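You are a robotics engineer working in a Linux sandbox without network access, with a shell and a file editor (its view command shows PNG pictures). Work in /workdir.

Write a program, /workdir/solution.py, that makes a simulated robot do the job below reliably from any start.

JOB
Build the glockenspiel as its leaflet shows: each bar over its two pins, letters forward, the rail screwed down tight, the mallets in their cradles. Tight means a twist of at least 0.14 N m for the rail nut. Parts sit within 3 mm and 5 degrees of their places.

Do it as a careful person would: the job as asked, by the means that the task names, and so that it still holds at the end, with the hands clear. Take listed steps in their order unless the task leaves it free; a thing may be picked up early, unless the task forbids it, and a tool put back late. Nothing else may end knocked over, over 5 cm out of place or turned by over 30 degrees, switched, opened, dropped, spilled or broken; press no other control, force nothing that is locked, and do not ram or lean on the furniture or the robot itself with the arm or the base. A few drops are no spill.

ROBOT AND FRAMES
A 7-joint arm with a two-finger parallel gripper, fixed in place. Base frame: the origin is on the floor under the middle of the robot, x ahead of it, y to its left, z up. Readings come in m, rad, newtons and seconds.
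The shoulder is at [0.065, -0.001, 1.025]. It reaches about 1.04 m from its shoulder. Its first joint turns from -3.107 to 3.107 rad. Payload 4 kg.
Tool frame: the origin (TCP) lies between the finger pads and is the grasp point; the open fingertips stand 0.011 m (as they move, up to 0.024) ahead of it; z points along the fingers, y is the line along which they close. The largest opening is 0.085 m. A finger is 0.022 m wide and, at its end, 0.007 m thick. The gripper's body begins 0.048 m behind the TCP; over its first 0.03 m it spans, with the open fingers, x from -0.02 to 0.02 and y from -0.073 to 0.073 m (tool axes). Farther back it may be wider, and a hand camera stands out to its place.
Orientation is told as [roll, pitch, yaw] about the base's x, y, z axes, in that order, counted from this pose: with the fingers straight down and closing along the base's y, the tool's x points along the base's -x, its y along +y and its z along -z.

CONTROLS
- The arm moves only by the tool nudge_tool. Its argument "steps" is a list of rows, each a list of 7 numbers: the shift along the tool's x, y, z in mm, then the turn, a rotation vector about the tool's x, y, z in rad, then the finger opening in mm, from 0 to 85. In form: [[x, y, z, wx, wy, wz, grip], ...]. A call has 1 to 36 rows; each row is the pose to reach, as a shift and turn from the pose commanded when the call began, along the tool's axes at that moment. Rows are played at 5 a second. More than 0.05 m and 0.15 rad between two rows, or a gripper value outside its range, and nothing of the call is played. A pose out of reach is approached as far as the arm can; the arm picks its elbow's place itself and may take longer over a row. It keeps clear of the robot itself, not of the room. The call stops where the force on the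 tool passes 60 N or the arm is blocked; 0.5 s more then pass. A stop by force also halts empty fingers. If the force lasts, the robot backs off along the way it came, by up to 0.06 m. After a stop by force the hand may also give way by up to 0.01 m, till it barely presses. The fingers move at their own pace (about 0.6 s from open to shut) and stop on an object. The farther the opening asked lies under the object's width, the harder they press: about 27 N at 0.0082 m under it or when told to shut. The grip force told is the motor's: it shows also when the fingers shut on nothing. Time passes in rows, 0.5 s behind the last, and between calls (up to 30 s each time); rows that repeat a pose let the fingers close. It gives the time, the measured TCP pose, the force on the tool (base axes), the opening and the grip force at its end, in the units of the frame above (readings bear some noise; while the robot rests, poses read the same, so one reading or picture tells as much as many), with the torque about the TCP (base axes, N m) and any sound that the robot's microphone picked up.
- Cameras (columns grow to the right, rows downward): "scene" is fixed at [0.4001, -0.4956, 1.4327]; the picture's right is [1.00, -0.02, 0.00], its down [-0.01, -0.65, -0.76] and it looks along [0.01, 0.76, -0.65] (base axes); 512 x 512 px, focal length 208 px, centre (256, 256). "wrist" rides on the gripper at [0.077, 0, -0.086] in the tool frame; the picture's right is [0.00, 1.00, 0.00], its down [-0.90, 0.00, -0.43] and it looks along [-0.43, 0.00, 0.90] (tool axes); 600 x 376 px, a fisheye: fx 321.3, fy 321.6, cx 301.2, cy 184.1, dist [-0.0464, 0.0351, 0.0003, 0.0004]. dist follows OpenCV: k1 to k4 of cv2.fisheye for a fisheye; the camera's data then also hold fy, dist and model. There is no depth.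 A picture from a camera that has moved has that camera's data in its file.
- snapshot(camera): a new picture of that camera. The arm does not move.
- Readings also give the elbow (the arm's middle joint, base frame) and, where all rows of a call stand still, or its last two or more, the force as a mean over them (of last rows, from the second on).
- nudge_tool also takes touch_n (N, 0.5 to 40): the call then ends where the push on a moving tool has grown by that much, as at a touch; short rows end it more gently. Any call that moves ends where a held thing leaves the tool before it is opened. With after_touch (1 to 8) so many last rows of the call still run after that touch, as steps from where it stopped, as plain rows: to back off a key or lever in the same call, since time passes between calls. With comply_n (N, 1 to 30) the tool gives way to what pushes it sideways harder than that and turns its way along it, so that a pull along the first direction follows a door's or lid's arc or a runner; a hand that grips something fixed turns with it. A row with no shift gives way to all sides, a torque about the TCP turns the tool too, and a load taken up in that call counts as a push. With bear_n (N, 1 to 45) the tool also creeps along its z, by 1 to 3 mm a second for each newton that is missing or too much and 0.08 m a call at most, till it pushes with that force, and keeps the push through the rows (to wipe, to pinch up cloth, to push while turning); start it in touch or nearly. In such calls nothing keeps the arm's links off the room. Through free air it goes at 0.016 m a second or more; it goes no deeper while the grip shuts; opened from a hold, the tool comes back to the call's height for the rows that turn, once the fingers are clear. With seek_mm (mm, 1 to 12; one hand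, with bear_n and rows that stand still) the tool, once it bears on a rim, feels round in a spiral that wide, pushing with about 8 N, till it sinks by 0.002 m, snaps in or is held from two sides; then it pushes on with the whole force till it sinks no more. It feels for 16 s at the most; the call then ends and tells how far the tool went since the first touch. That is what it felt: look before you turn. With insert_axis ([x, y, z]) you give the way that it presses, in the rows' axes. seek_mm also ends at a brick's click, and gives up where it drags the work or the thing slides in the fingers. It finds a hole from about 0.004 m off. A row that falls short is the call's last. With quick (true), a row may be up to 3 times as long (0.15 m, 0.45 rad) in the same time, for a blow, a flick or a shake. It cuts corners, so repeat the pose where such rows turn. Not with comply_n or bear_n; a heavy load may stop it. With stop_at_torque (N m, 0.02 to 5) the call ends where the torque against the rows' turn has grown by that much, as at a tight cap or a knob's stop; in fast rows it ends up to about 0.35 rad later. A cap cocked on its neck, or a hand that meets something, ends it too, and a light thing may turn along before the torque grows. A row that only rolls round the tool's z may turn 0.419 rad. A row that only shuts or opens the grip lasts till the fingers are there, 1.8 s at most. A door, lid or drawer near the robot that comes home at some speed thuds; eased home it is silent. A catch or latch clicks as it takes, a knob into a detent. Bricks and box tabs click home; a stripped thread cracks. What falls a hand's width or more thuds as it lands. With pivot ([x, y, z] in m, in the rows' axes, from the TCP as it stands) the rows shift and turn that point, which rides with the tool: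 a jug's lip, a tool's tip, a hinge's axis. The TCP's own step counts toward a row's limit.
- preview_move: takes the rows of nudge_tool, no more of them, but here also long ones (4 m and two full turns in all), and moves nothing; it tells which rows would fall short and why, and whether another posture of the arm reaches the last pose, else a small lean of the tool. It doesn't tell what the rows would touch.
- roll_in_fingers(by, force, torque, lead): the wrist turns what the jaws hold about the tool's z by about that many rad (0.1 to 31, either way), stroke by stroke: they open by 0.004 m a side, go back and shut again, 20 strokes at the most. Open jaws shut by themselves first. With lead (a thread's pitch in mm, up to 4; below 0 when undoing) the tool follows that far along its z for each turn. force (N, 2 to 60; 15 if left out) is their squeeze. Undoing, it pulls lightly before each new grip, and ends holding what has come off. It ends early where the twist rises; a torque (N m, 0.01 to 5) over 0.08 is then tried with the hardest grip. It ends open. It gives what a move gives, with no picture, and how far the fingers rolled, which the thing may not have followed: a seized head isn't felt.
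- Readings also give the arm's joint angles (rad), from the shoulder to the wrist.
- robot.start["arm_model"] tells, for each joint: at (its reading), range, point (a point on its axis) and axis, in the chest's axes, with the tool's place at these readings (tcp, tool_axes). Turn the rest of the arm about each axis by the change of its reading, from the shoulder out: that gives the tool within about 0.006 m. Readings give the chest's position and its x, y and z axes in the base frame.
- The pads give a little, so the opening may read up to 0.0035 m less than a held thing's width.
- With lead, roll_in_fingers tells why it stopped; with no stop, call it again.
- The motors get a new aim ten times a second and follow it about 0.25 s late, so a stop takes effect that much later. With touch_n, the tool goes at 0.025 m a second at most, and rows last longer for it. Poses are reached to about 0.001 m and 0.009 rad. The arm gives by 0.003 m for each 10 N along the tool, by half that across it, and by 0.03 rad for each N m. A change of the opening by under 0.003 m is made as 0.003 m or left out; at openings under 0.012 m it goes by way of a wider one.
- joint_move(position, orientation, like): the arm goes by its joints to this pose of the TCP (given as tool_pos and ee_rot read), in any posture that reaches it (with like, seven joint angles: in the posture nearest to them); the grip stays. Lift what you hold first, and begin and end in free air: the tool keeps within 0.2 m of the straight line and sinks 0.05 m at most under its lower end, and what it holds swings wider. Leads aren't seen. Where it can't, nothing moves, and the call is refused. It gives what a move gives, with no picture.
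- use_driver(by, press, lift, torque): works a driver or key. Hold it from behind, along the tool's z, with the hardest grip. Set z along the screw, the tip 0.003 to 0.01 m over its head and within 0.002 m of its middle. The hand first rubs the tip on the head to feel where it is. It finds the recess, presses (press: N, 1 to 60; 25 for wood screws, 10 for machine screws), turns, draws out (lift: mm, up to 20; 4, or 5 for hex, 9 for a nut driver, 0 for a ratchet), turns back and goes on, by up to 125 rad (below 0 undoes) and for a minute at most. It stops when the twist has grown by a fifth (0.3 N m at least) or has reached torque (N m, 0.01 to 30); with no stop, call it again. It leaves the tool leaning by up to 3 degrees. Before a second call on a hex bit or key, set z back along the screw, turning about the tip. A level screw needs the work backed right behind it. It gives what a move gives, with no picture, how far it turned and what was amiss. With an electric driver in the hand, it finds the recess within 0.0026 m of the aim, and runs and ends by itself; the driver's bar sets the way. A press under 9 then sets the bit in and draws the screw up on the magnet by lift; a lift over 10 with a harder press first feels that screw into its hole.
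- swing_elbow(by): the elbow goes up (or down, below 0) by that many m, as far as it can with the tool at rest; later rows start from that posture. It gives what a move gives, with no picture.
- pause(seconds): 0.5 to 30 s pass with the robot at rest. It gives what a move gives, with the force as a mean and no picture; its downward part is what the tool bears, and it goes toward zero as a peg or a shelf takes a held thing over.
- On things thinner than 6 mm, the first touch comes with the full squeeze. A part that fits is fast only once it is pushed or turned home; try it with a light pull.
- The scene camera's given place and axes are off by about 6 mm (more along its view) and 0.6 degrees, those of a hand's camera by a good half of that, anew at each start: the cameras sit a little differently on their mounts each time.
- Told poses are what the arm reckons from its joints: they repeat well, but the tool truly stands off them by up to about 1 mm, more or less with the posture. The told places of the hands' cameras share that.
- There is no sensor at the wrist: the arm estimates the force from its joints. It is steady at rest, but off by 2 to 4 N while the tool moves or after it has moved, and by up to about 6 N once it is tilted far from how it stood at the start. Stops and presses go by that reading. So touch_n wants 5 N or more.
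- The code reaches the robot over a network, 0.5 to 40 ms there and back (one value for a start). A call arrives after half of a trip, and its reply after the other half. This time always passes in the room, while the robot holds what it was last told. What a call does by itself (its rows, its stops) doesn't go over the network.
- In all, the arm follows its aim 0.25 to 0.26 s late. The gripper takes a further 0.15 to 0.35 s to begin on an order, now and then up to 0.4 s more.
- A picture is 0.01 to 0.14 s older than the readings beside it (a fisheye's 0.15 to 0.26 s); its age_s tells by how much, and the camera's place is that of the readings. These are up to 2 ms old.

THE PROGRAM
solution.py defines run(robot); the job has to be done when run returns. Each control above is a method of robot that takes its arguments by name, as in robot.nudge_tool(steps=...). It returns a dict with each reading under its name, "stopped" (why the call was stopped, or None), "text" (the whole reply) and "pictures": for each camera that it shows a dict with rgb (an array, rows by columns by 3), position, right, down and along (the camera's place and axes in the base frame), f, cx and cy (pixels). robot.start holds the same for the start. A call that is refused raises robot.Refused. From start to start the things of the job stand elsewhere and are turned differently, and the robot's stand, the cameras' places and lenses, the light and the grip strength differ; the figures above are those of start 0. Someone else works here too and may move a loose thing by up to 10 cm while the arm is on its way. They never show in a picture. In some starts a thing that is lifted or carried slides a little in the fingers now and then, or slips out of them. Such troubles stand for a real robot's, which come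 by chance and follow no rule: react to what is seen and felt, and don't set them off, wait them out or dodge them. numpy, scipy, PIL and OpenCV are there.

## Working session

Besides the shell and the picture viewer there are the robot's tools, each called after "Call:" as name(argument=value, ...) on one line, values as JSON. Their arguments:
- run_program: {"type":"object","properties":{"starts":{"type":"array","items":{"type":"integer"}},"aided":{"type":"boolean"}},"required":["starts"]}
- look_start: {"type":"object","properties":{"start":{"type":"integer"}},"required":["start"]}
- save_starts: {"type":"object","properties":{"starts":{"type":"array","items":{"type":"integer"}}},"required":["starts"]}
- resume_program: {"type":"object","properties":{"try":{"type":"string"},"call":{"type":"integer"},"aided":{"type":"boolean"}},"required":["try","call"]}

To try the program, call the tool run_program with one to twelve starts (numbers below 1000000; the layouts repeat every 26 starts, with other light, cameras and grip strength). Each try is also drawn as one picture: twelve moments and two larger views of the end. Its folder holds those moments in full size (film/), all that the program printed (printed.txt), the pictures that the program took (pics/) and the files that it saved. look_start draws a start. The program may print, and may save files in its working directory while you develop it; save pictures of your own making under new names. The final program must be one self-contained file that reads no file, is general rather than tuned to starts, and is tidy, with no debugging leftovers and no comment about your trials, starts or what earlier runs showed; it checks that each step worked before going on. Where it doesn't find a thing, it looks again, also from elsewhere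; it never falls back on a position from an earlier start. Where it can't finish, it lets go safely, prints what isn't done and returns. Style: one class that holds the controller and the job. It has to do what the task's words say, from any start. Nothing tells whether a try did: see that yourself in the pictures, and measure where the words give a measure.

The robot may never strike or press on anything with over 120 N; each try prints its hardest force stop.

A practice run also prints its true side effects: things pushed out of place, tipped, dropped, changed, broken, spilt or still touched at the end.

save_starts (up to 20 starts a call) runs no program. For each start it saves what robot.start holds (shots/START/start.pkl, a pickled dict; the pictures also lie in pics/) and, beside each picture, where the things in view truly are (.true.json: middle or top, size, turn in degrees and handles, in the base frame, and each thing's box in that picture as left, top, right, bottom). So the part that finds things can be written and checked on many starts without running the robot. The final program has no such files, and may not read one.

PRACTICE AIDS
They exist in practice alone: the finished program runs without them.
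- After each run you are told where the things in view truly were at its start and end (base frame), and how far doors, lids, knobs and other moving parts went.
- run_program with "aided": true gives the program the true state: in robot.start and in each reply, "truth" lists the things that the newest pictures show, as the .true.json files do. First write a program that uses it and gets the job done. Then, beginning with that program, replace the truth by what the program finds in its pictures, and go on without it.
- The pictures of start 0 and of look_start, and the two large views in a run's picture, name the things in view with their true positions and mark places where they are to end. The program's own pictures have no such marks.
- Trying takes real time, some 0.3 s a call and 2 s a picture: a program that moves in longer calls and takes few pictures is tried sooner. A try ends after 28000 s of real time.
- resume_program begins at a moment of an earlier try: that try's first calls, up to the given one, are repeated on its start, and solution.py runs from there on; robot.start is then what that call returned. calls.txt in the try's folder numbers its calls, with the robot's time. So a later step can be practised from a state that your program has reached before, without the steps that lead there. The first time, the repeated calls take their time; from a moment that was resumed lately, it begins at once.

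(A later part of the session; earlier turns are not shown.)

View /workdir/runs/073_start172/film.png

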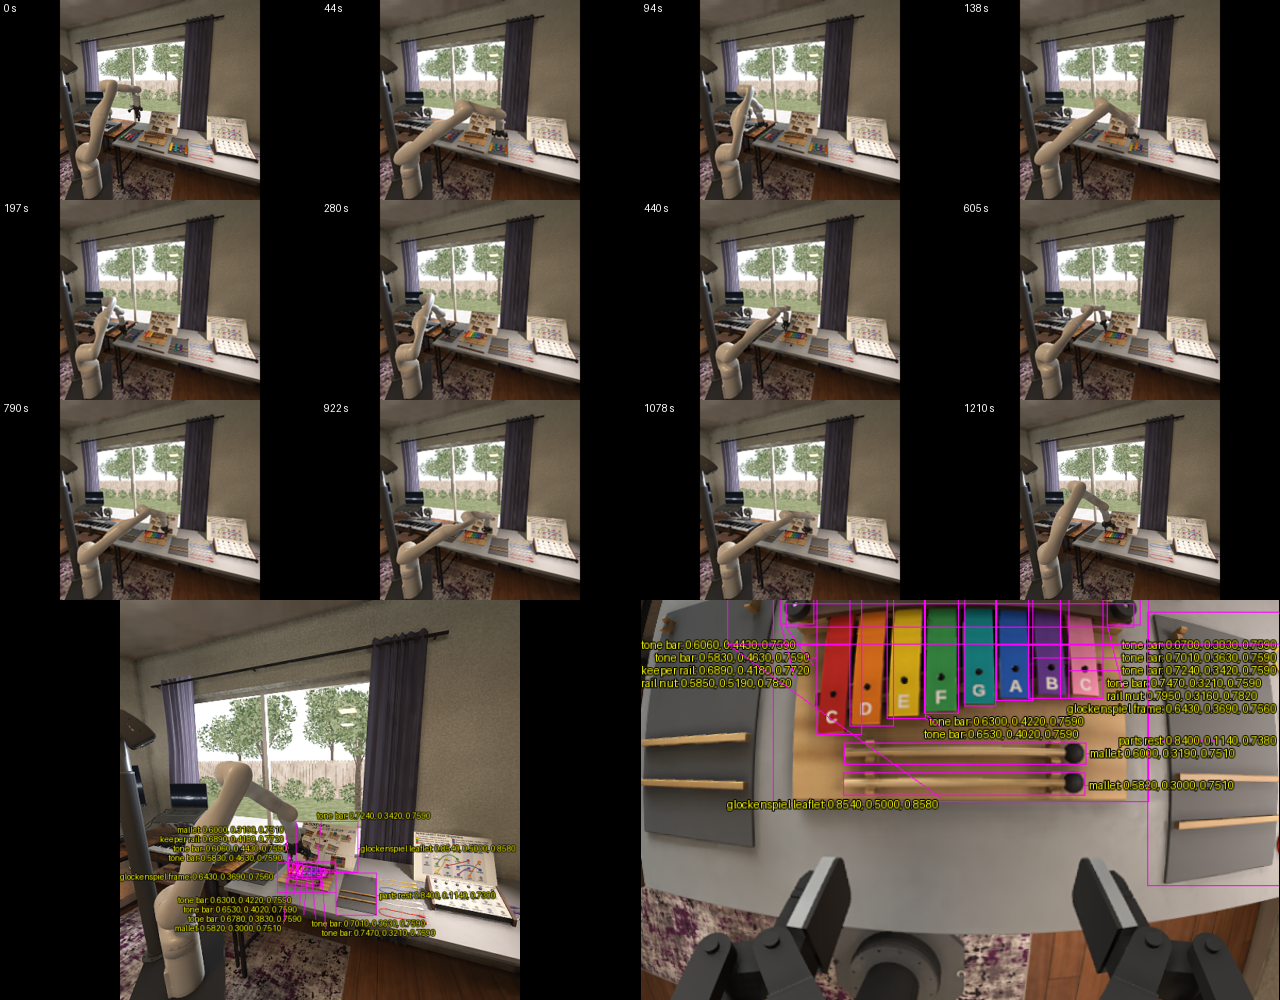

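View /workdir/runs/073_start179/film.png

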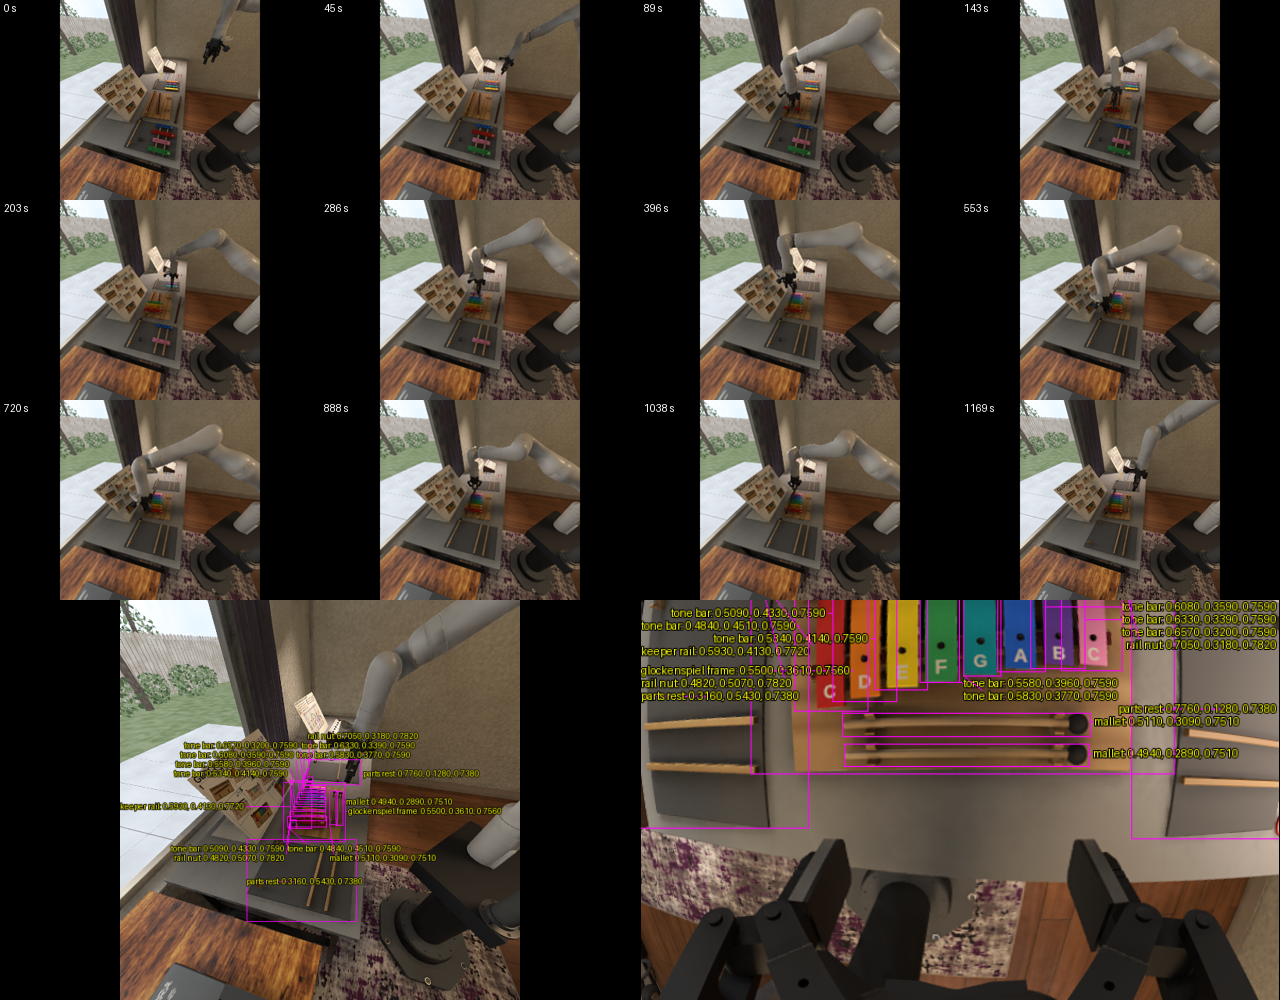

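```bash
cd /workdir; sed -n 1630,1818p solution.py
```

```text
        heads = views if part.kind == 'mallet' else []  # only its head tells how far along a mallet lies
        place, share = max(fits, key=lambda fit: fit[1] + sum(
            self.agreement(view, part, fit[0]) + 0.1 * (fit is fits[0]) for view in heads))
        ends = np.array([[-0.6], [0.6]]) * part.half * (1, 0, 0)
        errors = apply(place, ends) - apply(seat, ends)
        mistaken = part.kind == 'bar' and share < 0.8 and self.judge(views, part, place) < 0.4
        if share < (0.68 if part.kind == 'rail' else 0.45) or mistaken or errors[:, 2].min() < -5 * MM:
            return place, np.inf, np.inf
        return place, np.linalg.norm(errors[:, :2], axis=1).max(), errors[:, 2].max()

    def near_seat(self, part):
        return part.pose is not None and not part.on_edge and any(
            np.all(np.less(gap(part.pose, self.frame @ seat), (20 * MM, 0.5))) for _, seat in part.seats)

    def sits(self, part, views=None):
        """Whether a part lies in its place; a nut may still stand high on its stud."""
        place, *errors = self.offset(views or self.close_views(part, self.frame @ part.seat), part)
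        seated = np.all(errors < np.array({'nut': (3, 9.5), 'mallet': (2.2, 6.5)}.get(part.kind, (3, 3.5))) * MM)
        if seated:
            part.pose = place
        return seated

    def check_seat(self, part):
        """Looks at a part that has just been let go. A nut has to rest on the start of the thread."""
        if not self.sits(part, [self.look()] if part.kind == 'bar' else None):
            raise Setback('it does not sit in its place')
        if part.kind == 'nut' and (part.pose - self.frame @ part.seat)[2, 3] < 3 * MM:
            part.face_down = True
            raise Setback('it slides over the thread this way up')

    # ---------------------------------------------------------------- screwing

    def choose_stroke(self, nut):
        """The tool poses of one clockwise stroke round a stud, as upright and as long as reach allows."""
        centre, obstacles = flat(apply(self.frame, nut.seat[:3, 3])), self.obstacles(nut)
        for lean, swing in ((0, 1.1), (0.15, 0.9), (0.3, 0.8), (0.45, 0.75), (0.6, 0.6), (0.75, 0.5)):
            for middle in self.bearing(centre[:3, 3]) + np.array([0, -0.3, 0.3]):
                stroke = [centre @ grip_at(0, -4 * MM, middle + turn, lean, nut.width, corner=0.3)
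                          for turn in np.linspace(swing, -swing, round(16 * swing) + 1)]
                if all(self.stretch(tool) < 0.715 and self.effort(tool, 0.028, obstacles) < np.inf for tool in stroke):
                    return stroke, 2 * swing
        raise Failure(f'the {nut.name} is out of reach')

    def twist(self, nut, stroke):
        """Makes one stroke on a nut with the hardest grip. Counts the signs that the nut stood fast: the
        twist ends the stroke, or the pads slip and ride up its knurls, which widens the opening."""
        self.aim = blend(self.aim, self.tool, 0.6)
        self.play(stroke[:1] * 2)
        self.set_fingers(0.0)
        narrowest, count = self.reading['width'], 4 if len(stroke) > 10 else 2
        if abs(narrowest - nut.width) > 3.6 * MM:
            nut.pose = None
            raise Setback('the fingers did not close on it')
        for first in range(1, len(stroke), count):
            stopped = self.play(stroke[first:first + count], stop_at_torque=TWIST)
            narrowest = min(narrowest, self.reading['width'])
            knurls = min(2, int((self.reading['width'] - narrowest) / KNURL))
            if stopped or knurls:
                break
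        if stopped and 'torque' not in stopped:
            raise Setback(f'the stroke ended early: {stopped}')
        self.set_fingers(0.029)
        self.move(stroke[0], rest=0)
        return bool(stopped) + knurls

    def screw(self, nut):
        """Turns a nut until it stands fast stroke after stroke, and looks whether it is down on the rail."""
        stroke, angle = self.choose_stroke(nut)
        self.unflip()
        self.travel(shifted(stroke[0], APPROACH * UP), 0.03)
        if self.lower(self.rows(self.aim, stroke[0], 0.004) + stroke[:1]) > 3 * MM:
            raise Setback('the fingers met something on their way down')
        fast = 0
        for _ in range(int(11 * 2 * np.pi / angle)):
            signs = self.twist(nut, stroke)
            fast = fast + signs if signs else 0
            if fast >= 4:
                break
        self.move(shifted(self.aim, APPROACH * UP), step=0.01)
        if fast < 4 or self.offset(self.close_views(nut, self.frame @ nut.seat), nut)[2] > 1.5 * MM:
            raise Setback('it is not yet tight on the rail')

    # ---------------------------------------------------------------- the job

    def set_down(self):
        """Puts a held part back where it was taken, or else onto what lies under it, and lifts the hand."""
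        part = self.part
        if part is not None and self.holding():
            home = part.pose @ inv(self.held)
            with suppress(Setback):
                self.move(shifted(self.aim, 15 * MM * UP), step=0.005)
                self.travel(shifted(home, APPROACH * UP))
            self.lower(self.rows(self.aim, shifted(self.aim, (self.table - self.aim[2, 3]) * UP), 0.003))
        if part is not None:
            part.pose = flat((self.tool @ self.held)[:3, 3], yaw_of(self.tool @ self.held))
            self.part = None
        if self.opening == 0 and (part is not None or self.reading['width'] > 2 * MM):
            self.set_fingers(min(self.reading['width'] + 9 * MM, 0.085))
        self.rise(0.11)

    def unflip(self):
        """Takes the empty hand high up and turns the wrist back, if that has flipped over."""
        if self.reading['joint angles'][5] < 0:
            perch = self.perch(self.bearing(self.frame[:3, 3]))
            for _ in range(3):
                with suppress(Setback):
                    self.travel(perch)
            self.unwind(perch)

    def install(self, part):
        """Takes a part to its place. After each setback it looks afresh where the part and the frame are."""
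        for attempt in range(25):
            try:
                self.unflip()
                if attempt > 1:
                    self.check_frame()
                seated = self.near_seat(part) and self.sits(part)
                if not seated and (attempt or part.pose is None or self.near_seat(part) or part.face_down
                                   or part.kind == 'nut'):
                    self.locate(part)
                    for nut in (other for other in self.neighbours(part, 0) if other.kind == 'nut'):
                        self.examine(nut, nut.pose)
                    seated = self.near_seat(part) and self.sits(part)
                if not seated or part.face_down:
                    errand = self.fetch(part, self.errands)
                    if errand is None:
                        self.make_room(part)
                        raise Setback('there was no room for the fingers')
                    if errand != self.put:
                        continue
                    self.check_seat(part)
                if part.kind == 'nut':
                    self.screw(part)
                part.done = True
                return
            except (Setback, self.robot.Refused) as why:
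                print(f'The {part.name}: {why}.')
                self.set_down()
        raise Failure(f'the {part.name} could not be fitted')

    def complete(self, kind):
        """Installs all parts of a kind, and again those that a last look does not find in their places."""
        parts = [part for part in self.kit if part.kind == kind]
        for _ in range(3):
            for part in parts:
                if not part.done:
                    self.install(part)
            if kind in ('rail', 'nut'):
                return
            views = self.close_views(parts[0], self.frame @ parts[len(parts) // 2].seat)
            for part in parts:
                part.done = self.sits(part, views) or self.sits(part)
            if all(part.done for part in parts):
                return
        raise Failure(f'the {kind}s do not stay in their places')

    def prepare(self):
        """Finds the frame, the leaflet and the parts."""
        for _ in range(3):
            try:
                self.find_frame()
                self.calibrate()
                return self.take_stock()
            except (Setback, self.robot.Refused) as why:
                print(f'Getting ready: {why}.')
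                self.rise(0.25)
        raise Failure('the work cannot be made out')

    def rise(self, height):
        self.move(shifted(self.aim, UP * max(0, self.table + height - self.aim[2, 3])), step=0.015, rest=2)
        self.aim = self.tool

    def build(self):
        """Does the leaflet's steps in their order, clears the hand away and tells how far the job got."""
        try:
            self.prepare()
            for kind in ('bar', 'rail', 'nut', 'mallet'):
                self.complete(kind)
        except (Setback, Failure, self.robot.Refused) as why:
            print(f'Stopped: {why}.')
        with suppress(Setback, self.robot.Refused):
            self.set_down()
            self.rise(0.2)
        missing = [part.name for part in self.kit if not part.done]
        print('Not done: ' + ', '.join(missing) + '.' if missing else 'The glockenspiel is built.')


def run(robot):
    Builder(robot).build()
```

```bash
cd /workdir; awk '{print $2,$4}' runs/073_start172/calls.txt | awk '{ if ($2==p) {n++} else { if (p) printf "%s:%s x%d; ", t,substr(p,1,5),n; p=$2; n=1; t=$1} } END {print t,p,n}' | tr ';' '\n' | tail -42 | tr '\n' ';'; echo; head -c 600 runs/073_start172/calls.txt; ls runs/073_start172/pics | tail -24 | grep png
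```

```text
 1070.4:nudge x1; 1070.5:snaps x1; 1072.0:nudge x26; 1111.8:snaps x1; 1115.1:nudge x1; 1115.1:snaps x1; 1117.7:nudge x1; 1117.7:snaps x1; 1119.5:nudge x2; 1123.5:snaps x1; 1124.5:nudge x5; 1134.3:snaps x1; 1135.9:nudge x1; 1135.9:snaps x1; 1139.1:nudge x3; 1144.3:swing x1; 1149.7:nudge x1; 1149.7:snaps x1; 1151.5:swing x1; 1155.4:nudge x1; 1155.4:snaps x1; 1158.2:nudge x1; 1158.2:snaps x1; 1160.1:nudge x2; 1164.1:snaps x1; 1165.2:nudge x5; 1175.6:snaps x1; 1177.2:nudge x1; 1177.2:snaps x1; 1180.4:nudge x4; 1188.9:snaps x1; 1193.1:nudge x1; 1193.1:snaps x1; 1195.9:nudge x1; 1195.9:snaps x1; 1198.9:nudge x1; 1199.0:snaps x1; 1202.9:nudge x1; 1203.0:snaps x1; 1205.7:nudge x1; 1205.8:snaps x1; 1207.5 nudge_tool 2;
1 8.1 s joint_move
2 9.2 s nudge_tool
3 9.3 s snapshot
4 12.2 s nudge_tool
5 12.2 s snapshot
6 16.8 s nudge_tool
7 16.8 s snapshot
8 20.4 s nudge_tool
9 20.4 s snapshot
10 23.1 s swing_elbow
11 26.8 s nudge_tool
12 26.9 s snapshot
13 31.9 s nudge_tool
14 31.9 s snapshot
15 35.1 s swing_elbow
16 37.5 s nudge_tool
17 37.5 s snapshot
18 41.8 s nudge_tool
19 41.9 s snapshot
20 43.8 s nudge_tool
21 43.9 s snapshot
22 46.0 s nudge_tool
23 46.1 s snapshot
24 47.6 s nudge_tool
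25 47.7 s snapshot
26 49.8 s nudge_tool
27 49.9 s snapshot
28 52.0 s nudge_tool
29 52.1 s snapshot
30 54.1 s nudge_tool
31 54.780_wrist.png
783_wrist.png
785_wrist.png
788_wrist.png
794_wrist.png
796_wrist.png
801_wrist.png
803_wrist.png
806_wrist.png
808_wrist.png
810_wrist.png
812_wrist.png
```

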